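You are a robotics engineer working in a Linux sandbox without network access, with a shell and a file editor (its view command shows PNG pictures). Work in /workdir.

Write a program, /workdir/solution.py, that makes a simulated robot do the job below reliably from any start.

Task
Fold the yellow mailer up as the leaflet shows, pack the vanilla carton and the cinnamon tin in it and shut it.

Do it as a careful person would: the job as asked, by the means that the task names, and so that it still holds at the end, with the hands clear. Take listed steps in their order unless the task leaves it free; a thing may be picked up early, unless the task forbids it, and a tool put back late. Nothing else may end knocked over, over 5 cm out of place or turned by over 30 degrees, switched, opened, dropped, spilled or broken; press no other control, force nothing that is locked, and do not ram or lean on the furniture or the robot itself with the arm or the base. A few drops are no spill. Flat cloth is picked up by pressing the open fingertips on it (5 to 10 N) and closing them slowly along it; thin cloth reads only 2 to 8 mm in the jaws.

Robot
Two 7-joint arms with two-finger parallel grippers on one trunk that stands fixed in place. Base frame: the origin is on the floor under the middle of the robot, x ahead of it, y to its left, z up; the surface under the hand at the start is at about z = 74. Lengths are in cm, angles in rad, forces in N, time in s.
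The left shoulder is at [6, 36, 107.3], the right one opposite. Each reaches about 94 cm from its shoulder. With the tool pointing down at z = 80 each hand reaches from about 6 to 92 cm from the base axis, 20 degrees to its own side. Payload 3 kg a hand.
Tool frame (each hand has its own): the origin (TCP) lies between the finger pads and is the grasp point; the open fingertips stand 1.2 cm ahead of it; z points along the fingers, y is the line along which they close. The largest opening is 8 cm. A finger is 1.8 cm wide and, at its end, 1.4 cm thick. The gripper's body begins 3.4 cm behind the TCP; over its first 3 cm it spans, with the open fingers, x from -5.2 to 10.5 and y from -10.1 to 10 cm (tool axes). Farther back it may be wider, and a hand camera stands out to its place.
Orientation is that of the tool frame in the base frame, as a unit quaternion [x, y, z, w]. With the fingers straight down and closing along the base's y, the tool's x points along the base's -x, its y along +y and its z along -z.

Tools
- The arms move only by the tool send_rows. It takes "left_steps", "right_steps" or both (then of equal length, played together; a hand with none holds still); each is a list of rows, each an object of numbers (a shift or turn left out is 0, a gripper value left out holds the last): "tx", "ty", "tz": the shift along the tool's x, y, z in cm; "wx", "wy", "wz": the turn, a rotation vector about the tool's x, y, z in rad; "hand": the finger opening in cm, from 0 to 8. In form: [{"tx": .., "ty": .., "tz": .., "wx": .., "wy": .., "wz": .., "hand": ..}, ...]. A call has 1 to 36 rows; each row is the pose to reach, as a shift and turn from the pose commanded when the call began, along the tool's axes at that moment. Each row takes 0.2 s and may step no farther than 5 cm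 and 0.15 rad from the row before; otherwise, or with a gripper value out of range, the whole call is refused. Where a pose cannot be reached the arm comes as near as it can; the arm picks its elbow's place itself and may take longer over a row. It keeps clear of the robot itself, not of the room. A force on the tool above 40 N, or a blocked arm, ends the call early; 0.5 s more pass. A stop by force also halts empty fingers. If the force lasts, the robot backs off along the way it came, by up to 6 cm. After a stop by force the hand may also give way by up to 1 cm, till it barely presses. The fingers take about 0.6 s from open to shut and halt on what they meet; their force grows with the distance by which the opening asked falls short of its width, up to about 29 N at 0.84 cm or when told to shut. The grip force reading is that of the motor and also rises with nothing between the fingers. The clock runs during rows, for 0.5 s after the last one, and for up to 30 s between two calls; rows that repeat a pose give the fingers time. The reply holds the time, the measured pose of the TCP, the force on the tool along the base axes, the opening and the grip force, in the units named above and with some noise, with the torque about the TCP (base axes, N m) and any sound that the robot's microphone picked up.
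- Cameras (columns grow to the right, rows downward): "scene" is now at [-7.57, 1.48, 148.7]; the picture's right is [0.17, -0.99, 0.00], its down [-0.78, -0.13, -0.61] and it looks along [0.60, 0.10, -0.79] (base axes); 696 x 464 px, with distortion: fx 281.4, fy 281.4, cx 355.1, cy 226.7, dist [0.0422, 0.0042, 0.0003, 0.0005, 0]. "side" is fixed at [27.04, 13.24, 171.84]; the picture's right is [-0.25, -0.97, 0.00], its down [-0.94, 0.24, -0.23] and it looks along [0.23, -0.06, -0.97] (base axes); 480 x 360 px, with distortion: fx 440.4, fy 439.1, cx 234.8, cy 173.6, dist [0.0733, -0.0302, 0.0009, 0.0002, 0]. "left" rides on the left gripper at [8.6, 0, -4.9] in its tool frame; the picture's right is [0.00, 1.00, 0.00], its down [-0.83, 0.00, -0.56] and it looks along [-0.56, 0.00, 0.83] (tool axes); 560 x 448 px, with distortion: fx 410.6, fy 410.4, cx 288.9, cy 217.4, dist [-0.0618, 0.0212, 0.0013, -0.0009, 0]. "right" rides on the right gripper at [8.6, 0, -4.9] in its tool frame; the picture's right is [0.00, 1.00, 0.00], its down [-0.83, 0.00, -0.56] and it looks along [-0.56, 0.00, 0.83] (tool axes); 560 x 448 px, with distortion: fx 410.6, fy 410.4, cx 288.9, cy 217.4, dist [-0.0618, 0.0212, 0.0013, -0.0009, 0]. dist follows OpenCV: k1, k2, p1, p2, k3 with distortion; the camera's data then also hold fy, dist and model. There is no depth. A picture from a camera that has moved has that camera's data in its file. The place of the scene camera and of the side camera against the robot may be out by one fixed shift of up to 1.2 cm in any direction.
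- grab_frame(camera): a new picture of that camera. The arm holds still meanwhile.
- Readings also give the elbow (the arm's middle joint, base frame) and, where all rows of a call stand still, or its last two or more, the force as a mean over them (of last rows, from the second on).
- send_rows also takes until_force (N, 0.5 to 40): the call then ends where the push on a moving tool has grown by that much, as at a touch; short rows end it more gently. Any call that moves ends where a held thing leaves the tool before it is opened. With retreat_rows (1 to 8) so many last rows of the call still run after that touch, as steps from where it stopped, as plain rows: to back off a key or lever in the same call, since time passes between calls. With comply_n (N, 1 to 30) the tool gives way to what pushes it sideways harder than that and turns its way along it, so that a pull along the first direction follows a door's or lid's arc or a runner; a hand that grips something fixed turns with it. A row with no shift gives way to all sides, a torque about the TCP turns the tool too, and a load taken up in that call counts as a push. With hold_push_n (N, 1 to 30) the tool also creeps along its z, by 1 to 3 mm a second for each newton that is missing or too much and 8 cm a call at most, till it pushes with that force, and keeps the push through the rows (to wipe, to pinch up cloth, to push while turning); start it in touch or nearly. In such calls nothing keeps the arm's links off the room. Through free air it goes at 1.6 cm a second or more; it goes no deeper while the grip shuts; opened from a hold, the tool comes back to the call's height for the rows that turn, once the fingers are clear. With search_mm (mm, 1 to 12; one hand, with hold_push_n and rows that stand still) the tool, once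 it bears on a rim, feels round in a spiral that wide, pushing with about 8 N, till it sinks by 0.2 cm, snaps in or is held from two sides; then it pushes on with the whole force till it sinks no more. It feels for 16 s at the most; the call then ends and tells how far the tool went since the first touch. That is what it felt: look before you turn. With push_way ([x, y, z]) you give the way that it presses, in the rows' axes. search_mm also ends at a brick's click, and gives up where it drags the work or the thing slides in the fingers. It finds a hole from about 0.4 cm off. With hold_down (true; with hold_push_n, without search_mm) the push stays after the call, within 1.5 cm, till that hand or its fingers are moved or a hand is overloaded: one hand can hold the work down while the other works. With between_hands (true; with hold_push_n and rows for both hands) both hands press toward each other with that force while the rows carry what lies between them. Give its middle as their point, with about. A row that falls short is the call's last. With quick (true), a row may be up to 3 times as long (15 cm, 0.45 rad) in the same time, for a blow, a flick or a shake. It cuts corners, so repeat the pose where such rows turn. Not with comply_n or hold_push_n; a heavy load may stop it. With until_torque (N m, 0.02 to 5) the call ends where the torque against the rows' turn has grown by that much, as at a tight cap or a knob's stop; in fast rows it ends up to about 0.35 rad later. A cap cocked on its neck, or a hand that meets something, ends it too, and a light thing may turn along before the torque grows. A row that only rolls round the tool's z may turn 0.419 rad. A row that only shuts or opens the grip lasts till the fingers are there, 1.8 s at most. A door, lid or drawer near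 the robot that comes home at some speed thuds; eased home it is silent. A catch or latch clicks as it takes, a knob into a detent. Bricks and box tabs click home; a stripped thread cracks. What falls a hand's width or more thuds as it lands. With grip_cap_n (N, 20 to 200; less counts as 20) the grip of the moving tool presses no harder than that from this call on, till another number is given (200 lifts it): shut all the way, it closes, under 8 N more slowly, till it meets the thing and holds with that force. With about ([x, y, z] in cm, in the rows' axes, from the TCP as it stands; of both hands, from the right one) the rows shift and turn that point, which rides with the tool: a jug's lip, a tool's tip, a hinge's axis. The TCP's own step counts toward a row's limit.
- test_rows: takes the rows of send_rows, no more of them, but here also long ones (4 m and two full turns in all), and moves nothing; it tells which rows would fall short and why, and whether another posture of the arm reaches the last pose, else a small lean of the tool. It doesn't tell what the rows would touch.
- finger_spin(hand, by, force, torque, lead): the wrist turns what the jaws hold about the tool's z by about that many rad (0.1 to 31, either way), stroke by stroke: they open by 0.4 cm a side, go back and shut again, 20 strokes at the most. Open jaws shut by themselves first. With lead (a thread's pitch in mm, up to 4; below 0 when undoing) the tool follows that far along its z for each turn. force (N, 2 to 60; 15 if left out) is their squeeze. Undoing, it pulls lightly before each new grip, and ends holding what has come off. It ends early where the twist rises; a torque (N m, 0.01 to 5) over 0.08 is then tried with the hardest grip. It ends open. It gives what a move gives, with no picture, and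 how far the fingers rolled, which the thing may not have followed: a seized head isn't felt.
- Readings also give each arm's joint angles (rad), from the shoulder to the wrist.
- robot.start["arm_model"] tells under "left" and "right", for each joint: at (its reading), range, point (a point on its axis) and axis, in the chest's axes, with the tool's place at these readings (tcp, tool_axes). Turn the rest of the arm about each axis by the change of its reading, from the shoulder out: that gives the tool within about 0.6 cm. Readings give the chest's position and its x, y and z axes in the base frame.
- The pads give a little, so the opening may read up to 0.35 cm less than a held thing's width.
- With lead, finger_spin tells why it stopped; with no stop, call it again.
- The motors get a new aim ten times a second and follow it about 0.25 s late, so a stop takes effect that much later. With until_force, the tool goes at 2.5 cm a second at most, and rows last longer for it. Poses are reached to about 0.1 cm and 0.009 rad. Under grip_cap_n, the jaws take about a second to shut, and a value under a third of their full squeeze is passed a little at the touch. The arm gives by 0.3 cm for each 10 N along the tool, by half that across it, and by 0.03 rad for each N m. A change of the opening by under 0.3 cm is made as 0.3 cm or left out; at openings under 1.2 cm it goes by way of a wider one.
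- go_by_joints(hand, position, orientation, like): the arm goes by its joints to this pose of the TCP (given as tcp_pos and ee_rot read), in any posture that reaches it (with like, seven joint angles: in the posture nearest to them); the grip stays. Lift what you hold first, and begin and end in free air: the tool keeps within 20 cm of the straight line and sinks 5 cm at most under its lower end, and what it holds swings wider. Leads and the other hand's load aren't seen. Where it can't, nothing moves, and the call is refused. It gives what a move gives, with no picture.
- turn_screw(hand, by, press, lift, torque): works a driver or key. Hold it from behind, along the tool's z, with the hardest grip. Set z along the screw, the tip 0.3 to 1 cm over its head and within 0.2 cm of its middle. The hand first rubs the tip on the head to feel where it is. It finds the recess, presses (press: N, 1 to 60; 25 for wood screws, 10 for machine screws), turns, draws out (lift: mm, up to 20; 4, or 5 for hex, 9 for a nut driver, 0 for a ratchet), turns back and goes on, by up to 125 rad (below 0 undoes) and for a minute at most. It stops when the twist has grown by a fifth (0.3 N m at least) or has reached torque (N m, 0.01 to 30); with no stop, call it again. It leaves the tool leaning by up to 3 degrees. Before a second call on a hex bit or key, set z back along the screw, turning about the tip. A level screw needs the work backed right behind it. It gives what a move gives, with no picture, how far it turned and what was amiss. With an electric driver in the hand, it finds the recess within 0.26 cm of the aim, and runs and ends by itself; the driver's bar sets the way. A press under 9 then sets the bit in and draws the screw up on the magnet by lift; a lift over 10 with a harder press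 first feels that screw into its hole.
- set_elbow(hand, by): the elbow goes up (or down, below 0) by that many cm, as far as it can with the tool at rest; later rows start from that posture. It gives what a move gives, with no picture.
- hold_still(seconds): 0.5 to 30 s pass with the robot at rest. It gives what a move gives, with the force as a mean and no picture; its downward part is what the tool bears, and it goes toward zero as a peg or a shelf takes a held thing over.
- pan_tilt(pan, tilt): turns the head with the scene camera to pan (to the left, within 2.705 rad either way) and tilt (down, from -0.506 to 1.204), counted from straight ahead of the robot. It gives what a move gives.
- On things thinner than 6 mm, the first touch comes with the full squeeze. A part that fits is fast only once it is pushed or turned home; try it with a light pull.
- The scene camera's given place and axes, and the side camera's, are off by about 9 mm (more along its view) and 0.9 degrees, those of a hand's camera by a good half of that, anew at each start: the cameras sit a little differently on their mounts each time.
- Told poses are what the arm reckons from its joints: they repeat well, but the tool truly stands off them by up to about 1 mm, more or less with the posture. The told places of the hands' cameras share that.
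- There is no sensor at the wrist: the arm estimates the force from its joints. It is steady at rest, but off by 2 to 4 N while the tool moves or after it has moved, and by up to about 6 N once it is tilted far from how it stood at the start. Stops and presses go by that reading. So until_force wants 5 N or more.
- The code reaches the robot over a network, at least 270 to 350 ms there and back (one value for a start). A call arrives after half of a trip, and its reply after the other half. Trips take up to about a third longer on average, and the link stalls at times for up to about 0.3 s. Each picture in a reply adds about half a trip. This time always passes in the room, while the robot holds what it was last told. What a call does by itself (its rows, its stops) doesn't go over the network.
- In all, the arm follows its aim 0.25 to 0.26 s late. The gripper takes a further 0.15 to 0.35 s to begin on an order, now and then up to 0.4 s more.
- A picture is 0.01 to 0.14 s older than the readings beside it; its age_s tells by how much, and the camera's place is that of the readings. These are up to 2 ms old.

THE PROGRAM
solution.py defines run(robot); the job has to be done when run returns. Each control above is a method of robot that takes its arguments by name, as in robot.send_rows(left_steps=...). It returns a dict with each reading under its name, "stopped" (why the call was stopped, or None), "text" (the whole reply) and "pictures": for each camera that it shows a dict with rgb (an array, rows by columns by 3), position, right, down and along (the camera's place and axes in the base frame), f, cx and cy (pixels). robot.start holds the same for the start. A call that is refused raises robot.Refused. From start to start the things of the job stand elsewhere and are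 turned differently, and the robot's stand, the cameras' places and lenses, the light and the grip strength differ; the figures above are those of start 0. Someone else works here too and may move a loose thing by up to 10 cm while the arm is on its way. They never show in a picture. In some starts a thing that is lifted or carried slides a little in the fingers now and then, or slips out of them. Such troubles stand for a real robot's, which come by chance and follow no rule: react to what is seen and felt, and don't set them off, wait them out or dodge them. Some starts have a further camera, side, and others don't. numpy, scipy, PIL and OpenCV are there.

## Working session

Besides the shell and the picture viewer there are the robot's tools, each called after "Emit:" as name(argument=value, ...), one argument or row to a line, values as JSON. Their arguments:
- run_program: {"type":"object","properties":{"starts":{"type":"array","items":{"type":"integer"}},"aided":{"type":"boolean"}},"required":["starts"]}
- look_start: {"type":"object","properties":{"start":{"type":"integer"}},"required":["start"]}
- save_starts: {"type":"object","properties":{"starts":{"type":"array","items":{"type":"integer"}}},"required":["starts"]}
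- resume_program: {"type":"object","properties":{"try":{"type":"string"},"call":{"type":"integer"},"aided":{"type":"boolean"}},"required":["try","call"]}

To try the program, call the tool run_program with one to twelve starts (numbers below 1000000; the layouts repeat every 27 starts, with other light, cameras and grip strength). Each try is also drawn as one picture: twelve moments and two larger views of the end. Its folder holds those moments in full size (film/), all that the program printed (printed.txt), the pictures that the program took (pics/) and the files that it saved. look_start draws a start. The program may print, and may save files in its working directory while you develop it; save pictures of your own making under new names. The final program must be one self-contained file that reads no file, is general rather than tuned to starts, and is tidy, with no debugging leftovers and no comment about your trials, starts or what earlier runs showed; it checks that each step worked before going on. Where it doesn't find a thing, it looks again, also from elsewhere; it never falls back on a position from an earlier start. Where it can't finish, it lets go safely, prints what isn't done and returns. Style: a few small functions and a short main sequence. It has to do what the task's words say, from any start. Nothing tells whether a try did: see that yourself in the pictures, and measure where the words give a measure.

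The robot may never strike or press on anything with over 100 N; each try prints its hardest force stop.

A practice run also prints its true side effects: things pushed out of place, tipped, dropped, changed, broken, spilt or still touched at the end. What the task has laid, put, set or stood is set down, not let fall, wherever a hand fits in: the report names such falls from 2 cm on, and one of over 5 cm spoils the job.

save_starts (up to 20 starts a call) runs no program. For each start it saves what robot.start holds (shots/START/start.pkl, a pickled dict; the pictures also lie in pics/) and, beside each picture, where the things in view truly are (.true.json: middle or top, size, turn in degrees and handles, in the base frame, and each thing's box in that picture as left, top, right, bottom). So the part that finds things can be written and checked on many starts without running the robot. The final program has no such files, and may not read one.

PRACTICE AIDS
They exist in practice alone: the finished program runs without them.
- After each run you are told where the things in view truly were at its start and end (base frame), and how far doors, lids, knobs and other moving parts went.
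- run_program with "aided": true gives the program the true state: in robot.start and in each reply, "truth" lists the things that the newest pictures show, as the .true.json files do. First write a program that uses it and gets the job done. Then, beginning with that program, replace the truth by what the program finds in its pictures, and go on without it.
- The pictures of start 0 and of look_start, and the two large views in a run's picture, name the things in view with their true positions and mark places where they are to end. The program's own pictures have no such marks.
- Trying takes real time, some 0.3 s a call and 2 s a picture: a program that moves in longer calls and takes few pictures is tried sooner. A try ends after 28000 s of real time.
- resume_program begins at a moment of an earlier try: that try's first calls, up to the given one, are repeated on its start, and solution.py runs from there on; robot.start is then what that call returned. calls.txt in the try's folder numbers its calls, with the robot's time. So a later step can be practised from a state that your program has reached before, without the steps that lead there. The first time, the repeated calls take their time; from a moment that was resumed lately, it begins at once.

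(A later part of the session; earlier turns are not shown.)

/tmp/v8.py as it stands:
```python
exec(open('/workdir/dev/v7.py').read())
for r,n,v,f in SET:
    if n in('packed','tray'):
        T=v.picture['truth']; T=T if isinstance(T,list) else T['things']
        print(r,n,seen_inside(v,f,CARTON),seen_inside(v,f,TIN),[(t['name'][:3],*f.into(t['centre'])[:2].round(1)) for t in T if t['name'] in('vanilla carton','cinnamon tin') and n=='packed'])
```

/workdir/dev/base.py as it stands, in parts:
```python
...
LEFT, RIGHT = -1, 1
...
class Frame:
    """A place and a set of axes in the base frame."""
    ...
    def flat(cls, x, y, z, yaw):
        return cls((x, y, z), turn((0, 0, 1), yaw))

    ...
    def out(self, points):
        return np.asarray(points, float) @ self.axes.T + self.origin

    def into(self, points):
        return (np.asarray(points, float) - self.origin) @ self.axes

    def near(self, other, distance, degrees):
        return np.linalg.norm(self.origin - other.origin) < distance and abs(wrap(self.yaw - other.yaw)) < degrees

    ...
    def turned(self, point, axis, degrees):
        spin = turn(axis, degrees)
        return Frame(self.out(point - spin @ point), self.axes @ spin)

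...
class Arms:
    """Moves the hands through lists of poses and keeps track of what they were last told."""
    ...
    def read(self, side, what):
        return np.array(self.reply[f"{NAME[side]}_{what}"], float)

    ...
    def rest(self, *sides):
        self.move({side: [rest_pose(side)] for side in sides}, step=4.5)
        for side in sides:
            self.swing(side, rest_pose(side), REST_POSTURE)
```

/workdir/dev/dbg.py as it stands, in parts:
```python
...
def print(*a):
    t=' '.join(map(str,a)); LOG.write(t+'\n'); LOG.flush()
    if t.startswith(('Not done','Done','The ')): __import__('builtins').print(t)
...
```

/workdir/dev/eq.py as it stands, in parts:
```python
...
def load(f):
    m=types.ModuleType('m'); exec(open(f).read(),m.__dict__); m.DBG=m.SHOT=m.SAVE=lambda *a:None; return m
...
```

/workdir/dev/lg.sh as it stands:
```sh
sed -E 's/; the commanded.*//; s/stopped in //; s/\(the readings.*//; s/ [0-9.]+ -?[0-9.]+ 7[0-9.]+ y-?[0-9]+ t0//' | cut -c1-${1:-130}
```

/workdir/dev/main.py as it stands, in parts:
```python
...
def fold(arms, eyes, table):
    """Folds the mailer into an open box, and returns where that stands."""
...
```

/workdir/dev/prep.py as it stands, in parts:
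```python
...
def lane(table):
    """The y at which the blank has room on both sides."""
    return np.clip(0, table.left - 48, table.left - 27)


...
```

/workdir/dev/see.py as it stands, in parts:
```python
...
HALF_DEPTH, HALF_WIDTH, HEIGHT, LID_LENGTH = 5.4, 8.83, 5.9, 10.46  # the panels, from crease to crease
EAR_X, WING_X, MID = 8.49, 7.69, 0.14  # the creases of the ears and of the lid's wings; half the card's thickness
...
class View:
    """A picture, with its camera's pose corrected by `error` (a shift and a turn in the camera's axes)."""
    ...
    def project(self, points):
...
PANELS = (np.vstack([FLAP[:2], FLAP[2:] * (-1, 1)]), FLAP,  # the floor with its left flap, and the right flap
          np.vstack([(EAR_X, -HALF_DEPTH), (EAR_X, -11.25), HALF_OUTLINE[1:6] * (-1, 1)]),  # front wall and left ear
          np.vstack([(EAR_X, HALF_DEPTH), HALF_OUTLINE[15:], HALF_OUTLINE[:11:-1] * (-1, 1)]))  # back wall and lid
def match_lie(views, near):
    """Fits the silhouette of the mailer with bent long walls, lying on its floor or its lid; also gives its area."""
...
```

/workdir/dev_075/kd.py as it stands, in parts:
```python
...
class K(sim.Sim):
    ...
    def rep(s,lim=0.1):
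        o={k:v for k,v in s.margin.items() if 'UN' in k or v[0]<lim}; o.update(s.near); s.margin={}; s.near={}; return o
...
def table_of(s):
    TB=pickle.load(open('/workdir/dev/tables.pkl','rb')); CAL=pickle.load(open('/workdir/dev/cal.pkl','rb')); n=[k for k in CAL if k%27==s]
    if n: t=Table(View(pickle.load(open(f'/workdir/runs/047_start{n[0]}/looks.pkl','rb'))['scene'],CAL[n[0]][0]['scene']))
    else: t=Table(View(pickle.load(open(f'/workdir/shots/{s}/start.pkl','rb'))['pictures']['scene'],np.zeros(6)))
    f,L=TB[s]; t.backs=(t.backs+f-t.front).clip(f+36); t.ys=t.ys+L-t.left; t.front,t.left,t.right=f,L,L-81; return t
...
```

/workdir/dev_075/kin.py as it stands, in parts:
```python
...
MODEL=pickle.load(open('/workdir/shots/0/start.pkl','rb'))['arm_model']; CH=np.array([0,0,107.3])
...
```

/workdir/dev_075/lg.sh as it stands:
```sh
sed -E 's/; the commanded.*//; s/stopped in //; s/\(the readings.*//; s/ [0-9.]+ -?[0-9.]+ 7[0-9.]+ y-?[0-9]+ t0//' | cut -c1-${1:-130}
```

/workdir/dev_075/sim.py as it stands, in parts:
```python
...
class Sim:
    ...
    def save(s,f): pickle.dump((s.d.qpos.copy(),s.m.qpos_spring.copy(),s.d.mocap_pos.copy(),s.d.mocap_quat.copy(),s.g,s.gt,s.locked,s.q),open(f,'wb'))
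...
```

```bash
cd /workdir; cat runs/096_start16227/log.txt | sh dev/lg.sh 220 | tail -40; diff dev_v4/fold.py dev/fold.py
```

```text
140 blank err 0.11 -0.05 yaw 0.3  L 0,0,0 0.0 R 0,-1,-1 0.0  [leaflet 84.6 21.4 87.3 y-97 t0]
   item vanilla carton 0.54 0.08 0.012 [51.93 36.42 74.  ] 174.0
   pick vanilla carton 174.0 0 2.9
   blank share 0.98
172 blank err 0.11 -0.07 yaw 0.3  L 0,1,0 7.96 R 1,-3,-1 0.0  [vanilla] [leaflet 77.4 -53.0 87.3 y-90 t0] [leaflet 84.6 21.4 87.3 y-97 t0]
192 pinned err 0.11 -0.07 yaw 0.3  L 0,0,1 7.96 R -1,-7,19 7.96 
   still [ 0.14 -0.01] -0.3 0.47
195 under  L 1,0,1 7.96 R -1,-7,19 7.96 
200 near err 0.01 0.04 yaw -0.7 fw=55.8 L -2,2,-3 2.1 R 0,-7,21 7.96 
203 shut err 0.01 0.04 yaw -0.7 fw=59.6 L 0,1,1 0.27 R 0,-5,20 7.96 
213 up err 0.01 0.04 yaw 0.3 fw=88.5 L -1,0,1 0.27 R -1,-4,9 7.94 
219 rolled 43.2 4.8 79.6 y-88 t97 bw=96.7 fw=13.6 L -2,1,2 0.27 R 3,-3,7 7.94 
STAND-IN roll_back_walll (2, 0.74740853995102, 'out') 6 9
229 rolled 46.7 5.0 77.9 y-89 t141 bw=138.0 fw=-13.9 L 3,3,11 0.29 R 3,-3,8 7.94 
233 rolled 42.3 4.8 79.6 y-88 t89 bw=88.4 fw=18.3 L 0,0,0 0.29 R 2,-2,8 7.96 
STAND-IN set_downl (0, 0.9580944993951337, 'out') 8 9
   land True [-0.5  0.6  1.8] [0.   0.   0.01]
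256 down err 0.01 0.15 yaw 0.0 bw=59.8 fw=86.7 L 0,1,2 0.27 R 1,-2,-3 7.96 
263 ear0 47.4 14.5 74.4 y-85 t3  L -1,0,1 0.27 R 5,-1,-4 5.94 
266 ear1 47.5 14.6 74.4 y-84 t3 rfe=69 L 1,2,2 0.27 R 2,-2,-2 5.92 
268 ear2 47.3 14.5 74.4 y-85 t3 rfe=166 L -1,0,0 0.27 R 6,-2,-4 5.96 
272 ear3 47.4 14.5 74.4 y-85 t3 rfe=88 L 0,1,2 0.27 R 3,-1,-3 5.94 
275 ear0 47.3 14.6 74.4 y-85 t3  L -1,3,2 0.27 R 5,-6,-2 0.0 
278 ear1 47.2 14.4 74.4 y-86 t2 bw=92.6 fw=87.5 rbe=76 L -4,3,0 0.29 R 10,-4,0 0.0 
281 ear2 47.7 14.8 74.7 y-82 t1 bw=66.5 rbe=154 L 2,2,2 0.29 R 3,-2,-4 0.0 
285 ear3 47.3 14.5 74.4 y-85 t3 bw=67.7 fw=86.7 rbe=81 L 0,1,1 0.27 R 4,-1,-3 0.0 
292 ears err 0.00 0.05 yaw 0.0  L 0,0,1 0.27 R 0,-2,-1 6.03 
  ! 294.8  ['left hand out of reach, approached as far as the arm can: row 8 (row 8: joint 3, 6 at its end (1 is at the shoulder); short by 1.3 cm and 0.0 rad)']
  ! 295.9  ['left hand out of reach, approached as far as the arm can: row 1 (row 1: joint 3, 5, 6 at its end (1 is at the shoulder); short by 2.8 cm and 0.035 rad']
STAND-IN tip_outer_walll (1, 0.545476672922084, 'out') 9 18
  ! 296.9  ['left hand out of reach, approached as far as the arm can: row 1 (row 1: joint 3, 5, 6 at its end (1 is at the shoulder); short by 2.6 cm and 0.14 rad)']
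  ! 300.0  ['left hand out of reach, approached as far as the arm can: row 1 (row 1: joint 3, 5, 6 at its end (1 is at the shoulder); short by 0.8 cm and 0.0 rad)']
  ! 302.9  ['left hand out of reach, approached as far as the arm can: row 1 (row 1: joint 3, 5, 6 at its end (1 is at the shoulder); short by 3.0 cm and 0.14 rad)']
  ! 304.0  ['left hand out of reach, approached as far as the arm can: row 1 (row 1: joint 3, 5, 6 at its end (1 is at the shoulder); short by 2.1 cm and 0.035 rad']
   land True [-0.2  1.4  1.5] [-0.34  5.46  0.22]
304 back err -5.60 -0.05 yaw 2.0 bw=64.1 fw=84.2 L 0,1,2 0.27 R 0,-2,-1 6.03 
312 both 47.2 3.6 74.6 y-88 t5  L 1,-1,1 0.27 R 2,-1,-1 0.0 
Not done: fold the mailer, pack the vanilla carton, pack the cinnamon tin, shut the mailer (the front wall could not be handed over).
  ! 314.8  ["row 5 (left hand): the force on the tool changed by as much as was asked
  ! 318.9  ['left hand out of reach, approached as far as the arm can: row 3 (row 3: joint 3, 5, 6 at its end (1 is at the shoulder); short by 1.1 cm and 0.017 rad']
3,4d2
< HALF_DEPTH, HALF_WIDTH, HEIGHT, LID_LENGTH = 5.4, 8.83, 5.9, 10.46  # the panels, from crease to crease
< EAR_X, WING_X, MID = 8.49, 7.69, 0.14  # the creases of the ears and of the lid's wings; half the card's thickness
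5a4
> SLANT = 60  # the least angle of the front wall at which open jaws fit round it
37,38c36
<     pitch = 60
<     along, across = np.array([0, cos(pitch), -sin(pitch)]), np.array([0, sin(pitch), cos(pitch)])
---
>     along, across = np.array([0, cos(SLANT), -sin(SLANT)]), np.array([0, sin(SLANT), cos(SLANT)])
52,53c50,51
<                           for a in sweep(0, pitch, 4)]}); DBG('near', box)
<         arms.move({LEFT: [lifting(pitch, HEIGHT - HOLD_R, 0.1, 2), wall_pose(box, LEFT, pitch, grip=0)]})
---
>                           for a in sweep(0, SLANT, 4)]}); DBG('near', box)
>         arms.move({LEFT: [lifting(SLANT, HEIGHT - HOLD_R, 0.1, 2), wall_pose(box, LEFT, SLANT, grip=0)]})
57,58d54
<         pin(arms, box, 24, 0.4)
<         arms.move({LEFT: [wall_pose(box, LEFT, a) for a in sweep(pitch, 90)]}); DBG('up', box)
61c57
<     arms.move({LEFT: [lifting(pitch, -3, 4, 8)]}, step=1.5)
---
>     arms.move({LEFT: [lifting(SLANT, -3, 4, 8)]}, step=1.5)
68,76c64,89
< def roll_back_wall(arms, box, place):
<     """Rolls the floor over the pinned lid, which folds the back crease, and sets the mailer down at `place`."""
<     def way(floors):
<         return [wall_pose(box, LEFT, np.interp(f, (0, 60, 110, 150), (90, 100, 112, 128)), f) for f in floors]
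<     arms.move({LEFT: way(sweep(0, 100))}); DBG('100')
<     arms.move({LEFT: way(sweep(100, 143))}); DBG('most')
<     arms.move({LEFT: way(sweep(143, 90))}); DBG('90')
<     arms.move({RIGHT: [pin_pose(box, 24, 6), box.pose(RIGHT, (33, 22, 20), camera=(1, 1, 0)),
<                        rest_pose(RIGHT, (1, -1, 0))]})
---
> def guide(arms, side, poses, **options):
>     """Moves the pinched mailer; tells whether it got there and is still in the jaws."""
>     return not arms.move({side: poses}, holder=side, **options) and arms.pinches(side)
> 
> 
> def land(arms, side, poses):
>     """Brings the pinched mailer down on the table; one that has slid in the jaws comes to bear hard on it."""
>     landed = guide(arms, side, poses, until_force=20)
>     print('   land', landed, arms.read(side, 'contact_force'), (arms.pose(side)[0] - poses[-1][0]).round(2))  # DEV
>     return landed and arms.read(side, "contact_force")[2] < 15
> 
> 
> def roll_back_wall(arms, lie, box):
>     """Pins the lid and rolls the floor over it, which folds the back crease; tells whether the pinch held."""
>     def wall(f):
>         return np.interp(f, (0, 60, 110, 150), (90, 100, 112, 128))
>     _, angle, floor = lie
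>     way_out = [pin_pose(box, 24, 6), box.pose(RIGHT, (33, 22, 20), camera=(1, 1, 0)), rest_pose(RIGHT, (1, -1, 0))]
>     if lie.box is not box:
>         arms.move({LEFT: [wall_pose(frame.shifted((0, 0, 0.3)), LEFT, angle, floor) for frame in (lie.box, box)]}, 1.5)
>         arms.move({RIGHT: way_out[:0:-1]})
>     pin(arms, box, 24, 0.4)
>     held = guide(arms, LEFT, [wall_pose(box, LEFT, a, floor) for a in sweep(angle, wall(floor))]); DBG('up', box)
>     for ends in ((floor, 100), (100, 143), (143, 90)):
>         held = held and guide(arms, LEFT, [wall_pose(box, LEFT, wall(f), f) for f in sweep(*ends)]); DBG('rolled')
>     arms.move({RIGHT: way_out})
78,84c91,106
<     arms.move({LEFT: [wall_pose(box.shifted((0, 0, 2)), LEFT, 100, 90),
<                       wall_pose(place.shifted((0, 0, 3)), LEFT, 45, 55)]}); DBG('air')
<     above = place.shifted((0, 0, 0.3))
<     arms.move({LEFT: [wall_pose(above, LEFT, np.interp(f, (0, 45), (80, 45)), f) for f in sweep(50, 0)] +
<                      [wall_pose(above, LEFT, a) for a in sweep(80, 90)]})
<     arms.move({LEFT: [wall_pose(place, LEFT)]}, step=0.1); DBG('down', place)
<     require(arms.pinches(LEFT), "the mailer slipped while its back wall was folded")
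---
>     return held
> 
> 
> def set_down(arms, side, hold, lie, place):
>     """Stands the pinched mailer on its floor at `place`, front wall upright; tells whether the pinch held."""
>     def pose(box, lift, angle=90, floor=0):
>         return wall_pose(box.shifted((0, 0, lift)), side, angle, floor, **hold)
>     box, angle, floor = lie
>     if floor:
>         rolling = [pose(place, 0.3, np.interp(f, (0, 45), (80, 45)), f) for f in sweep(50, 0)]
>         way, last = [pose(box, 2, angle, floor), pose(place, 3, 45, 55), *rolling[:-3]], rolling[-3:]
>     else:
>         way, last = [pose(box, 0.3, angle), pose(box, 0.3, max(angle, 80)), pose(place, 0.3, max(angle, 80))], []
>     done = guide(arms, side, way) and land(arms, side, [*last, pose(place, 0.3), pose(place, 0.15), pose(place, 0)])
>     DBG('down', place)  # DEV
>     return done
122,125c144,148
<     """Rolls the box onto this side's outer wall and back, which leaves that wall raised."""
<     crease = np.array([side * HALF_WIDTH, 0, MID])
<     for angles in (sweep(0, 55, 2.5), sweep(55, 0, 2.5)):
<         arms.move({-side: [wall_pose(box.turned(crease, (0, side, 0), a), -side, **hold) for a in angles]})
---
>     """Rolls the box onto this side's outer wall and back, which leaves that wall raised; tells if the pinch held."""
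>     def way(start, end):
>         crease = np.array([side * HALF_WIDTH, 0, MID])
>         return [wall_pose(box.turned(crease, (0, side, 0), a), -side, **hold) for a in sweep(start, end, 2.5)]
>     done = guide(arms, -side, way(0, 55)) and guide(arms, -side, way(55, 10)) and land(arms, -side, way(10, 0))
127c150
<     require(arms.pinches(-side), "the mailer slipped while it was tipped")
---
>     return done
```

```bash
cd /workdir; cat dev/kd.py dev/dry.py dev/kin.py dev/k10.py
```

```text
"""Kinematic dry run with mocked vision: IK margins and clearances to the room."""
import sys,io,os,contextlib,json,glob,pickle; sys.path.insert(0,'/workdir/dev')
import sim,kin,numpy as np
for f in ('base','see','fold','prep','main'):
    if os.path.exists(f'/workdir/dev/{f}.py'): exec(open(f'/workdir/dev/{f}.py').read())
PTS=[]
for n,V in sim.HAND.items():
    V=np.array(V,float); PTS+=[a+(b-a)*t for i,a in enumerate(V) for b in V[:i] for t in (0,.25,.5,.75,1)] if n!='wrist' else [(4.5*np.cos(a),4.5*np.sin(a),z) for a in np.arange(8)*np.pi/4 for z in range(-12,-30,-3)]
PTS=np.unique(np.round(np.array(PTS+[(0,0,1.2)],float)),axis=0)
def room(front,L):
    d=np.array([front+19,L-86.2,74])
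    B={'drum':((0,0),5.6,5.6,11),'grater':((10,.5),6.7,8,10.1),'dish':((-10.5,.5),8.5,8.5,4.3),'column':((-9,-11.5),3,3,7.5),'gbase':((6,-18.5),12,22,4),'leaf2':((30,-18.5),8,40,27),'tray':((4.2,105.5),12,9,2)}
    return {k:(d+[c[0]-a/2,c[1]-b/2,0],d+[c[0]+a/2,c[1]+b/2,h]) for k,(c,a,b,h) in B.items()}
class K(sim.Sim):
    def __init__(s,table):
        s.physics=False; s.table=table; s.room=room(table.front,table.left); s.near={}; super().__init__()
    def reach(s,h,p,R,like=None):
        super().reach(h,p,R,like); P=PTS@R.T+p
        for k,(lo,hi) in s.room.items():
            d=np.maximum(lo-P,P-hi); d=(np.linalg.norm(d.clip(0),axis=1)+d.max(1).clip(None,0)).min()
            if d<1: s.near[k]=min(s.near.get(k,9),round(float(d),1))
        Q=P[(P[:,2]<102)&(s.table.back(P[:,1])<s.table.front+49)]
        if len(Q):
            d=(s.table.back(Q[:,1])+1+(Q[:,2]-74)/4-Q[:,0]).min()
            if d<1: s.near['leaflet']=min(s.near.get('leaflet',9),round(float(d),1))
        o='left' if h=='right' else 'right'; q,Q=s.aim(o)
        if np.linalg.norm(q-p)<30:
            d=np.linalg.norm(P[::3,None]-(PTS[::3]@Q.T+q)[None],axis=2).min()
            if d<2: s.near['hands']=min(s.near.get('hands',9),round(float(d),1))
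    def rep(s,lim=0.1):
        o={k:v for k,v in s.margin.items() if 'UN' in k or v[0]<lim}; o.update(s.near); s.margin={}; s.near={}; return o
def truth(s):
    T={}
    for f in glob.glob(f'/workdir/shots/{s}/pics/*.true.json'):
        j=json.load(open(f)); j=j if isinstance(j,list) else j['things']
        for t in j: T[t['name']]=t
    return T
def table_of(s):
    TB=pickle.load(open('/workdir/dev/tables.pkl','rb')); CAL=pickle.load(open('/workdir/dev/cal.pkl','rb')); n=[k for k in CAL if k%27==s]
    if n: t=Table(View(pickle.load(open(f'/workdir/runs/047_start{n[0]}/looks.pkl','rb'))['scene'],CAL[n[0]][0]['scene']))
    else: t=Table(View(pickle.load(open(f'/workdir/shots/{s}/start.pkl','rb'))['pictures']['scene'],np.zeros(6)))
    f,L=TB[s]; t.backs=(t.backs+f-t.front).clip(f+36); t.ys=t.ys+L-t.left; t.front,t.left,t.right=f,L,L-81; return t
def DBG(*a,**k): pass
SHOT=SAVE=DBG
import sys,io,contextlib; sys.path.insert(0,'/workdir/dev')
import sim,re
src=open('/workdir/solution.py').read(); g={}; exec(src,g)
for k in ('DBG','ANG','SHOT'): g[k]=lambda *a,**k:None
S=sim.Sim(); S.physics=False; S.check=False
with contextlib.redirect_stdout(io.StringIO()): g['run'](S)
print('dry ok')
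import numpy as np, pickle
from scipy.spatial.transform import Rotation as Rot
MODEL=pickle.load(open('/workdir/shots/0/start.pkl','rb'))['arm_model']; CH=np.array([0,0,107.3])
def rod(a,t):
    K=np.array([[0,-a[2],a[1]],[a[2],0,-a[0]],[-a[1],a[0],0]]); return np.eye(3)+np.sin(t)*K+(1-np.cos(t))*K@K
def fk(h,q):
    m=MODEL[h]; R=np.eye(3); t=CH.copy(); pts=[]; ax=[]
    for i in range(7):
        a=np.array(m['axis'][i]); a=a/np.linalg.norm(a); p=np.array(m['point'][i])
        pts.append(R@p+t); ax.append(R@a)
        Q=rod(a,q[i]-m['at'][i]); t=t+R@(p-Q@p); R=R@Q
    return R@np.array(m['tcp'])+t, R@np.array(m['tool_axes']).T, np.array(pts), np.array(ax)
HOME=np.array([0.1,0.1,0.1,2.1,0,0.9,0.3])
def ik(h,p,R,q=None,pull=0.0,it=200):
    q=np.array(HOME if q is None else q,float); lo,hi=np.array(MODEL[h]['range']).T
    for k in range(it):
        t,Q,pts,ax=fk(h,q); e=np.r_[(p-t)/30,Rot.from_matrix(R@Q.T).as_rotvec()]
        J=np.vstack([np.cross(ax,t-pts).T/30,ax.T]); Ji=J.T@np.linalg.inv(J@J.T+1e-3*np.eye(6))
        dq=Ji@e
        if pull and k<it-30:
            mid=(lo+hi)/2; g=-((q-mid)/(hi-lo)*2)**3; dq+=(np.eye(7)-Ji@J)@g*pull
        elif np.linalg.norm(e)<1e-4: break
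        q=np.clip(q+dq*min(1,0.3/np.abs(dq).max()),lo,hi)
    return q,np.linalg.norm(e),np.min(np.minimum(q-lo,hi-q))
exec(open('/workdir/dev/kd.py').read())
new=choose_grip
src=open('/workdir/dev/final_v2.py').read(); i=src.index('def choose_grip'); exec(src[i:src.index('def holds')].replace('choose_grip','old'))
for st in range(27):
    table=table_of(st); T=truth(st); r0=table.right
    for item in (TIN,CARTON):
        t=T[item.name]; place=Frame.flat(*t['centre'][:2],74,t['yaw']+90); out=[]
        for fn in (old,new):
            o=[]
            for e in (-.7,-.2,.3):
                table.right=r0+e; f,lean,plain=fn(table,item,place); o.append('%d/%d'%(round(wrap(f.yaw-place.yaw)),lean))
            out.append(o)
        if out[0]!=out[1]: print(st,item.name,t['centre'][:2],out)
```

```bash
cd /workdir; ls runs/096_start16201 runs/096_start16227; head -5 runs/096_start16227/calls.txt; cat dev/v8.py; grep -h -A1 "lie area" runs/096*/log.txt | grep " lie \["
```

```text
runs/096_start16201:
calls.txt
errors.pkl
film
film.png
level.pkl
lie1.pkl
log.txt
pics
printed.txt
solution.py
table.pkl

runs/096_start16227:
calls.txt
errors.pkl
film
film.png
level.pkl
log.txt
pics
printed.txt
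solution.py
table.pkl
1 1.9 s send_rows
2 5.7 s go_by_joints
3 9.4 s go_by_joints
4 9.7 s grab_frame
5 13.3 s send_rows
import pickle,glob,time,sys
from multiprocessing import Pool
exec(open('/workdir/dev/base.py').read()+open('/workdir/dev/see.py').read())
from scipy.optimize import differential_evolution
def sheet(near, x, y, yaw, front, back, right, on_lid):
    """Outlines of the panels"""
    hinge = np.array([0, HALF_DEPTH, MID])
    base = near.shifted((x, y, 0)).turned(hinge, (0, 0, 1), yaw).turned(hinge, (-1, 0, 0), back * on_lid)
    frames = (base, base.turned(hinge * (1, -1, 1), (-1, 0, 0), front), base.turned(hinge, (1, 0, 0), back),
              base.turned(np.array([HALF_WIDTH, 0, MID]), (0, -1, 0), right))
    return [f.out(np.c_[p, np.full(len(p), MID)]) for f, p in zip(frames, PANELS)]
H=HALF_OUTLINE; M=(-1,1)
PANELS=[np.vstack([[(8.83,5.5),(8.83,-5.5)],H[6:12]*M]),
        np.vstack([[(8.5,-5.4),(8.5,-11.25)],H[1:6]*M]),
        np.vstack([[(8.5,5.4)],H[15:],H[:11:-1]*M]),
        np.vstack([[(8.83,5.5),(8.83,-5.5)],H[6:12]])]
def match_lie(views, near):
    grid=np.arange(-30,30.)
    maps=[np.float32((tint(v.rgb)-np.nanmedian(tint(v.plan(near,grid,grid)))-0.06).clip(-0.05,0.05)/0.05) for v in views]
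    def cost(v):
        total=0
        polys=sheet(near,*v[:6],v[6]>0.5)
        for view,m in zip(views,maps):
            mask=np.zeros(m.shape,np.uint8)
            for p in polys: cv2.fillPoly(mask,[np.int32(view.project(p)*16)],255,cv2.LINE_8,4)
            total-=cv2.mean(m,mask)[0]*cv2.countNonZero(mask)/(m>0).sum()**0*( np.linalg.norm(view.picture['position']-near.origin)/view.picture['f'])**2
        return total/len(views)
    r=differential_evolution(cost,[(-12,12),(-15,15),(-30,30),(-5,60),(5,85),(0,25),(0,1)],seed=0,tol=0.002,polish=False,popsize=12)
    return r
def one(f):
    D=pickle.load(open(f,'rb')); near=Frame(*D['near']); d={t['name']:t for t in D['truth']}; m=d['yellow mailer']; fl=m['tilt'] if m['tilt']>4 else 0
    box=Frame.flat(*m['centre'][:2],74,m['yaw']).shifted((0,5.4*cos(fl)-5.4,0)); fw=d['yellow mailer front wall']['now']
    V={k:View(D[k],D['errors'][k]) for k in ('scene','left','right')}
    if D['stage']=='tip_outer_wallr':
        o=''
        for k in V:
            b,s=match_box(V[k],near); o+=' %s %s %.1f s%.2f'%(k,box.into(b.origin)[:2].round(2),wrap(b.yaw-box.yaw),s)
        return f[14:]+o
    o=''
    for keys in (['scene'],['scene','left']):
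        t=time.time(); r=match_lie([V[k] for k in keys],near); v=r.x
        b=near.shifted((v[0],v[1],0)).turned(np.array([0,5.4,0]),(0,0,1),v[2])
        o+=' | %s %.1f fw %.0f bw %.0f lid%d c%.0f %.0fs'%(box.into(b.origin)[:2].round(2),wrap(b.yaw-box.yaw),v[3],v[4],v[6]>0.5,r.fun,time.time()-t)
    return f[14:]+' true fw %.0f bw %.0f f %.0f'%(fw,d.get('yellow mailer back wall',{}).get('now',-1),fl)+o
if __name__=='__main__':
    cv2.setNumThreads(1)
    for l in Pool(4).map(one,sorted(glob.glob('/workdir/runs/095_*/lie*.pkl'))): print(l[9:])
   lie [-0.3  5.6] a 60 f 0 true f 0 fw None yawerr -0.8 x,n,deep None
   lie [2.6 1.9] a 57 f 0 true f 0 fw None yawerr 0.2 x,n,deep None
   lie [-1.   0.2] a 55 f 0 true f 0 fw None yawerr -0.1 x,n,deep None
   lie [4.6 3.4] a 51 f 0 true f 0 fw None yawerr -0.7 x,n,deep None
```

```bash
cd /workdir; cat > dev/v10.py <<'E'
import pickle,glob,time,sys
exec(open('/workdir/dev/base.py').read()+open('/workdir/dev/see.py').read())
from PIL import Image
f=sys.argv[1]; D=pickle.load(open(f,'rb')); near=Frame(*D['near']); views=[View(*v) for v in D['views']]
lie,area=match_lie(views,near); print(near.into(lie.box.origin),lie[1:],area,[(t['name'],t.get('now')) for t in D['truth'] if 'mailer' in t['name']])
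ims=[]
for v in views:
    im=v.picture['rgb'].copy(); hinge=np.array([0,HALF_DEPTH,MID]); base=lie.box.turned(hinge,(-1,0,0),lie.floor)
    for a,c in ((lie.angle-lie.floor,(255,0,0)),(13,(0,0,255))):
        fr=base.turned(hinge*(1,-1,1),(-1,0,0),a); cv2.polylines(im,[np.int32(v.project(fr.out(np.insert(PANELS[2],2,MID,1))))],True,c,1)
    c=v.project(lie.box.origin).astype(int); x0=np.clip(c[0]-200,0,im.shape[1]-400); y0=np.clip(c[1]-170,0,im.shape[0]-340)
    ims.append(im[y0:y0+340,x0:x0+400])
Image.fromarray(np.hstack(ims)).save('/workdir/v/s.png')
E
python3 dev/v10.py runs/096_start16201/lie1.pkl
```

```text
[-0.29599237  5.61044642  0.        ] (np.float64(59.58436734998878), np.float64(0.0)) 664.9522201209411 [('yellow mailer', None), ('yellow mailer inside', None), ('yellow mailer right inner wall', -0.0), ('yellow mailer right lid wing', 1.3), ('yellow mailer left inner wall', 0.0), ('yellow mailer right wall top', -0.0), ('yellow mailer right back ear', 0.1), ('yellow mailer', None), ('yellow mailer inside', None), ('yellow mailer right inner wall', -0.0), ('yellow mailer right lid wing', 1.3), ('yellow mailer left inner wall', 0.0), ('yellow mailer right wall top', -0.0), ('yellow mailer right back ear', 0.1)]
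```

View /workdir/v/s.png

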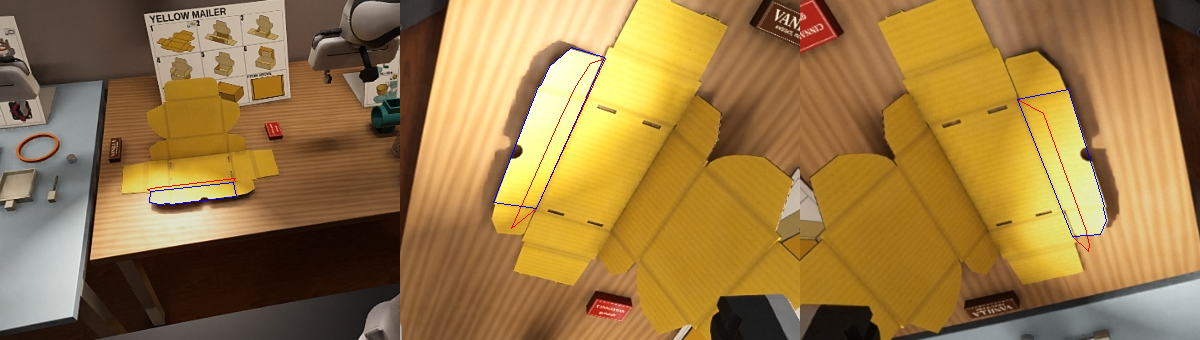

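```bash
cd /workdir; cat dev/k5.py; sed -n 60,181p dev/sim.py | cut -c1-260
```

```text
exec(open('/workdir/dev/kd.py').read())
class E:
    def __init__(s): s.seen={}; s.errors={}
    def look(s,*a): return None
def DBG(tag,*a):
    r=S.rep(0.2); r={k:v for k,v in r.items() if k not in NAME.values() or v[0]<0.08 or v[1]==4}
    if tag in '135 170 180 pressed out squeezed loose seated'.split(): r.pop('hands',0)
    if r: log.append(f'{tag}{r}'.replace("'",'').replace(' ',''))
exec(os.environ.get('X',''))
for st in map(int,sys.argv[1:]):
    table=table_of(st); S=K(table); arms=Arms(S); eyes=E(); log=[]; IN=set()
    for it in (TIN,CARTON):
        p=stowing_place(table,it); h=np.array([it.size[1]/2,it.size[0]/2,0]); S.room[it.name[:3]]=(p-h,p+h+[0,0,1.7])
    bring_to_edge=lambda a,e,t:Frame.flat(max(t.front+HALF_DEPTH,36),lane(t),74,-90); holds=lambda a,i:True; require=lambda *a:0
    still_there=lambda *a:True; Arms.pinches=lambda *a:True; find_box=lambda e,n:n; looks_shut=lambda *a:1
    def lies_in(e,b,i): r=i in IN; IN.add(i); return r
    def find_item(arms,eyes,table,item,k=None):
        o=stowing_place(table,item); look_from(arms,eyes,item.side,o,0,25); S.room.pop(item.name[:3]); return Frame.flat(*o,-90)
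    with contextlib.redirect_stdout(io.StringIO()):
        arms.rest(LEFT,RIGHT); S.rep()
        box=fold_tray(arms,eyes,table)
        for item in (CARTON, TIN): pack(arms, eyes, table, box, item)
        shut(arms,eyes,box,box)
    print(st,table.front,table.left,'lane',lane(table).round(),box.origin[:2].round(),*log,flush=True)
        s.m=mujoco.MjModel.from_xml_string(f'<mujoco><option timestep=".001" integrator="implicitfast" cone="elliptic" impratio="10" noslip_iterations="3"><flag multiccd="enable"/></option><default><geom solref=".003 1" solimp=".98 .995 .0005"/></default><asse
        s.d=mujoco.MjData(s.m); s.H=[n for n in PAN if n!='floor']; s.ix=np.array([s.m.joint(n).qposadr[0] for n in s.H])
        s.g={'left':8.,'right':8.}; s.gt=dict(s.g); s.items=[i[0] for i in items]; s.hits={}; s.frames=[]; s.locked=set(); s.q={h:None for h in s.g}; s.film=0; s.check=True; s.margin={}
        s.faces={}
        for n,V in s.meshes.items():
            hl=ConvexHull(V); F={}
            for e,sx in zip(hl.equations,hl.simplices): F.setdefault(tuple(e.round(4)),set()).update(sx)
            s.faces[n]=[]
            for e,ids in F.items():
                P=V[list(ids)]; nn=np.array(e[:3]); c=P.mean(0); u=P[0]-c; v=np.cross(nn,u)
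                s.faces[n].append((P[np.argsort(np.arctan2((P-c)@v,(P-c)@u))],nn))
        for h in s.g:
            for f in 'pn': s.d.joint(h+f).qpos=0.04
        s.run(0.1); s.start=s.reply()
    def set(s,**kw):
        for k,v in kw.items():
            for i,n in enumerate(s.H):
                if ''.join(w[0] for w in n.split())==k: s.d.qpos[s.ix[i]]=s.m.qpos_spring[s.ix[i]]=np.radians(v)
        s.run(0.5); s.start=s.reply()
    def save(s,f): pickle.dump((s.d.qpos.copy(),s.m.qpos_spring.copy(),s.d.mocap_pos.copy(),s.d.mocap_quat.copy(),s.g,s.gt,s.locked,s.q),open(f,'wb'))
    def load(s,f):
        s.d.qpos[:],s.m.qpos_spring[:],s.d.mocap_pos[:],s.d.mocap_quat[:],s.g,s.gt,s.locked,s.q=pickle.load(open(f,'rb')); s.d.qvel[:]=0; s.run(0.1); s.start=s.reply()
    def mid(s,h): return s.m.body(h+'m').mocapid[0]
    def aim(s,h): i=s.mid(h); return s.d.mocap_pos[i]*100,Rot.from_quat(np.roll(s.d.mocap_quat[i],-1)).as_matrix()
    def setaim(s,h,p,R): i=s.mid(h); s.d.mocap_pos[i]=p/100; s.d.mocap_quat[i]=np.roll(Rot.from_matrix(R).as_quat(),1)
    def force(s,h):
        F=np.zeros(3); f=np.zeros(6)
        for i in range(s.d.ncon):
            c=s.d.contact[i]; a,b=s.m.geom(c.geom1).name,s.m.geom(c.geom2).name
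            if a.startswith(h+':')==b.startswith(h+':'): continue
            mujoco.mj_contactForce(s.m,s.d,i,f); F+=(c.frame.reshape(3,3).T@f[:3])*(1 if b.startswith(h+':') else -1)
            k=(a,b) if a.startswith(h+':') else (b,a); s.hits[k]=max(s.hits.get(k,0),f[0])
        return F
    physics=True
    def tick(s):
        if not s.physics: return
        for h in s.g:
            s.g[h]+=np.clip(s.gt[h]-s.g[h],-.13,.13)
            for f in 'pn': s.d.actuator(h+f).ctrl=s.g[h]/200 if s.g[h]>0.01 else -0.004
        q=s.d.qpos[s.ix]; r=s.m.qpos_spring[s.ix]
        r=np.minimum(np.maximum(r,0.6*(q-0.175)),np.maximum(q+np.minimum(s.rev,0.175+np.abs(r)*0.667),0.6*(q+0.175)))
        for n in ('left','right'):
            i=[s.H.index(n+k) for k in (' outer wall',' wall top',' inner wall')]; a=np.cumsum(q[i])
            x=8.83+5.9*np.cos(a[0])+.68*np.cos(a[1])+5.8*np.cos(a[2]); z=5.9*np.sin(a[0])+.68*np.sin(a[1])+5.8*np.sin(a[2])
            if 7.95<x<9 and z<.6 and a[2]>4: s.locked.add(n)
            if n in s.locked: r[i]=np.pi/2; s.m.jnt_stiffness[[s.m.joint(s.H[k]).id for k in i]]=2
        s.m.qpos_spring[s.ix]=r
        mujoco.mj_step(s.m,s.d,10)
    def run(s,t):
        for _ in range(int(t*100)): s.tick()
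    def reach(s,h,p,R,like=None):
        if not s.check: return
        if like is not None: s.q[h]=np.array(like)
        if s.q[h] is None: s.q[h]=np.array([0,-.1,0,2.2,0,1,0.])
        q,e,mg=kin.ik(h,p,R,s.q[h],it=30); s.q[h]=q; lo,hi=np.array(kin.MODEL[h]['range']).T
        if e>0.01: s.margin[h+' UNREACH']=p.round(1).tolist()
        s.margin[h]=min(s.margin.get(h,(9,)),(round(float(mg),2),int(np.minimum(q-lo,hi-q).argmin()+1)))
    def send_rows(s,left_steps=None,right_steps=None,until_force=None,**kw):
        W={h:r for h,r in (('left',left_steps),('right',right_steps)) if r}; st={h:s.aim(h) for h in W}; stop=None; F0={h:s.force(h) for h in W}
        for i in range(len(next(iter(W.values())))):
            seg={}
            for h,rows in W.items():
                r=rows[i]; p0,R0=st[h]; a,A=s.aim(h)
                p=p0+R0@[r.get(k,0) for k in ('tx','ty','tz')]; R=R0@Rot.from_rotvec([r.get(k,0) for k in ('wx','wy','wz')]).as_matrix()
                seg[h]=(a,p-a,A,Rot.from_matrix(A.T@R).as_rotvec()); s.reach(h,p,R)
                assert np.linalg.norm(p-a)<5.01 and np.linalg.norm(seg[h][3])<0.42
                if 'hand' in r: s.gt[h]=r['hand']
            for k in range(1,21) if s.physics else (20,):
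                for h,(a,dp,A,v) in seg.items(): s.setaim(h,a+dp*k/20,A@Rot.from_rotvec(v*k/20).as_matrix())
                s.tick()
                if k%5==0:
                    for h in s.g:
                        F=s.force(h)
                        if np.linalg.norm(F)>45 or (until_force and h in W and np.linalg.norm(F-F0[h])>until_force): stop='force %s %.0f row %d'%(h,np.linalg.norm(F),i)
                if stop: break
            if stop:
                for h in W: s.setaim(h,s.d.body(h).xpos*100,s.d.body(h).xmat.reshape(3,3))
                break
            if s.film and i%s.film==s.film-1: s.snap()
        s.run(0.5); return s.reply(stop)
    def go_by_joints(s,hand,position,orientation,**kw):
        p=np.array(position); R=Rot.from_quat(orientation).as_matrix(); s.setaim(hand,p,R); s.reach(hand,p,R,kw.get('like'))
        a=s.m.jnt_qposadr[s.m.body(hand).jntadr[0]]; s.d.qpos[a:a+7]=np.r_[p/100,np.roll(orientation,1)]; s.run(0.2); return s.reply()
    def hold_still(s,seconds): s.run(min(1,seconds)); return s.reply()
    def grab_frame(s,camera): return dict(truth=s.truth(),pictures={camera:{}})
    def truth(s):
        b=s.d.body('floor'); R=b.xmat.reshape(3,3)
        t=[dict(name='yellow mailer',centre=(b.xpos*100).round(2).tolist(),yaw=round(float(np.degrees(np.arctan2(R[1,0],R[0,0]))),1),tilt=round(float(np.degrees(np.arccos(min(1,R[2,2]))))))]
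        for n in s.items:
            b=s.d.body(n); R=b.xmat.reshape(3,3); t.append(dict(name=n,centre=(b.xpos*100).round(2).tolist(),yaw=round(float(np.degrees(np.arctan2(R[1,0],R[0,0]))),1)))
        return t+[dict(name='yellow mailer '+n,now=round(float(np.degrees(s.d.qpos[i])),1)) for n,i in zip(s.H,s.ix)]
    def reply(s,stop=None):
        r=dict(t=round(s.d.time,1),stopped=stop,text='stopped '+stop if stop else 't:',truth=s.truth())
        for h in s.g:
            b=s.d.body(h); r[h+'_tcp_pos']=(b.xpos*100).tolist(); r[h+'_ee_rot']=np.roll(b.xquat,-1).tolist()
            if not s.physics: p,R=s.aim(h); r[h+'_tcp_pos']=p; r[h+'_ee_rot']=Rot.from_matrix(R).as_quat()
            r[h+'_contact_force']=s.force(h).round(1).tolist(); r[h+'_gripper_width']=round(float(s.d.joint(h+'p').qpos[0]+s.d.joint(h+'n').qpos[0])*100,2)
        return r
    def report(s):
        print('      hits',{a[0]+a[a.index(':'):]+'>'+(b if ':' in b else ''.join(w[0] for w in b.split())):round(float(v)) for (a,b),v in s.hits.items()},s.margin); s.hits={}; s.margin={}
    views=((30,25),)
    def render(s,az,el,size=(380,320),scale=7.5,at=(0,2,7)):
        b=s.d.body('floor'); R=b.xmat.reshape(3,3); yaw=np.arctan2(R[1,0],R[0,0]); Z=Rot.from_rotvec([0,0,yaw]).as_matrix()
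        c=np.r_[b.xpos[:2]*100,74]+Z@at; az=np.radians(az); el=np.radians(el)
        to=Z@[np.sin(az)*np.cos(el),-np.cos(az)*np.cos(el),np.sin(el)]; rt=Z@[np.cos(az),np.sin(az),0]; up=np.cross(to,rt); C=np.stack([rt,-up,to])
        W,H=size; im=np.full((H,W,3),255,np.uint8); zb=np.full((H,W),-1e9); U,V=np.meshgrid(np.arange(W),np.arange(H))
        for n,F in s.faces.items():
            b=s.d.body(s.m.geom(n).bodyid[0]); R=C@b.xmat.reshape(3,3); o=C@(b.xpos*100-c)
            col=np.array((40,200,250) if n in PAN else (200,215,230) if n=='table' else (250,170,140) if n.startswith('left:') else (150,230,150) if n.startswith('right:') else (60,60,220))
            for P,nn in F:
                nn=R@nn
                if nn[2]<0.01: continue
                Q=(P*100@R.T+o)*scale+[W/2,H/2,0]; mk=np.zeros((H,W),np.uint8); pts=np.round(Q[:,:2]*16).astype(np.int32)
                cv2.fillConvexPoly(mk,pts,1,shift=4); cv2.polylines(mk,[pts],True,2,shift=4); k=mk>0
                z=np.clip(Q[0,2]-(nn[0]*(U[k]-Q[0,0])+nn[1]*(V[k]-Q[0,1]))/nn[2],Q[:,2].min(),Q[:,2].max()); ok=z>zb[k]
                ii=(V[k][ok],U[k][ok]); zb[ii]=z[ok]; im[ii]=np.where((mk[ii]==2)[:,None],col*0.3,col*(0.6+0.4*abs(nn@[.3,-.6,.74])))
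        return im
    def snap(s,tag=''):
        for v in s.views:
            im=s.render(*v); cv2.putText(im,'%s %.1f'%(tag,s.d.time),(3,14),0,0.45,(0,0,0),1); s.frames.append(im)
    def sheet(s,f='/workdir/v/s.png',cols=4):
        F=s.frames+[s.frames[0]*0+255]*(-len(s.frames)%cols); cv2.imwrite(f,np.vstack([np.hstack(F[i:i+cols]) for i in range(0,len(F),cols)])); s.frames=[]
```

```bash
cd /workdir
cat > dev/k11.py <<'E'
import os
src=open('/workdir/dev/kd.py').read().replace("/workdir/dev/{f}.py","/workdir/%s/{f}.py"%os.environ.get('SRC','dev')); exec(src)
import kin
TR=[]
_reach=K.reach
def reach(s,h,p,R,like=None):
    _reach(s,h,p,R,like); lo,hi=np.array(kin.MODEL[h]['range']).T; m=np.minimum(s.q[h]-lo,hi-s.q[h])
    f=sys._getframe(1); names=[]
    while f: names.append(f.f_code.co_name); f=f.f_back
    names=[n for n in names if n in globals() and n not in ('guide','land','wall_pose')]
    TR.append((h[0],names[0] if names else '-',m,s.q[h].copy()))
K.reach=reach
exec(os.environ.get('X',''))
def one(st):
    global bring_to_edge,still_there,require
    TR.clear(); table=table_of(st); S=K(table); arms=Arms(S)
    bring_to_edge=lambda a,e,t:Frame.flat(max(t.front+HALF_DEPTH,36),lane(t),74,-90); require=lambda *a:0
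    still_there=lambda *a:True; Arms.pinches=lambda *a:True
    with contextlib.redirect_stdout(io.StringIO()):
        arms.rest(LEFT,RIGHT); S.rep(); fold(arms,None,table)
    W={}
    for h,n,m,q in TR: W[h,n]=np.minimum(W.get((h,n),9),m)
    lim=float(os.environ.get('LIM',0.15))
    return '%d f%.0f L%.0f '%(st,table.front,table.left)+' '.join('%s:%s(%s)'%(h,n[:9],','.join('j%d=%.2f'%(i+1,v) for i,v in enumerate(m) if v<lim)) for (h,n),m in W.items() if m.min()<lim)+' '+str({k:v for k,v in S.rep(-1).items() if k!='hands'})
from multiprocessing import Pool
for l in Pool(4).map(one,list(map(int,sys.argv[1:]))): print(l)
E
python3 - <<'E'
import pickle
TB=pickle.load(open('/workdir/dev/tables.pkl','rb')); d={}
for k,v in TB.items(): d.setdefault((round(v[0]),round(v[1])),[]).append(k)
print(sorted(d.items()))
E
time SRC=dev_v4 python3 dev/k11.py 0 1 2 3; python3 dev/k11.py 0 1 2 3
```

```text
[((28, 52), [0]), ((34, 27), [1, 4, 24]), ((34, 32), [2, 15, 20]), ((34, 37), [11, 14, 16, 21, 23]), ((34, 42), [6, 18]), ((38, 27), [8]), ((38, 32), [3, 22]), ((38, 37), [19, 25, 26]), ((38, 42), [7, 9, 17]), ((44, 37), [12, 13]), ((44, 47), [5, 10])]
0 f28 L52 r:fold_ear(j2=0.09) l:fold_ears(j4=0.13) l:fold_ear(j4=0.11) r:trap_back(j2=0.14) {'leaflet': -0.1}
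1 f34 L27  {}
2 f34 L32  {}
3 f38 L32  {}
0 f28 L52 r:fold_ear(j2=0.09) l:fold_ears(j4=0.13) l:fold_ear(j4=0.11) r:trap_back(j2=0.14) {'leaflet': -0.1}
1 f34 L27  {}
2 f34 L32  {}
3 f38 L32  {}
real	0m4.480s
user	0m8.225s
sys	0m0.173s
```

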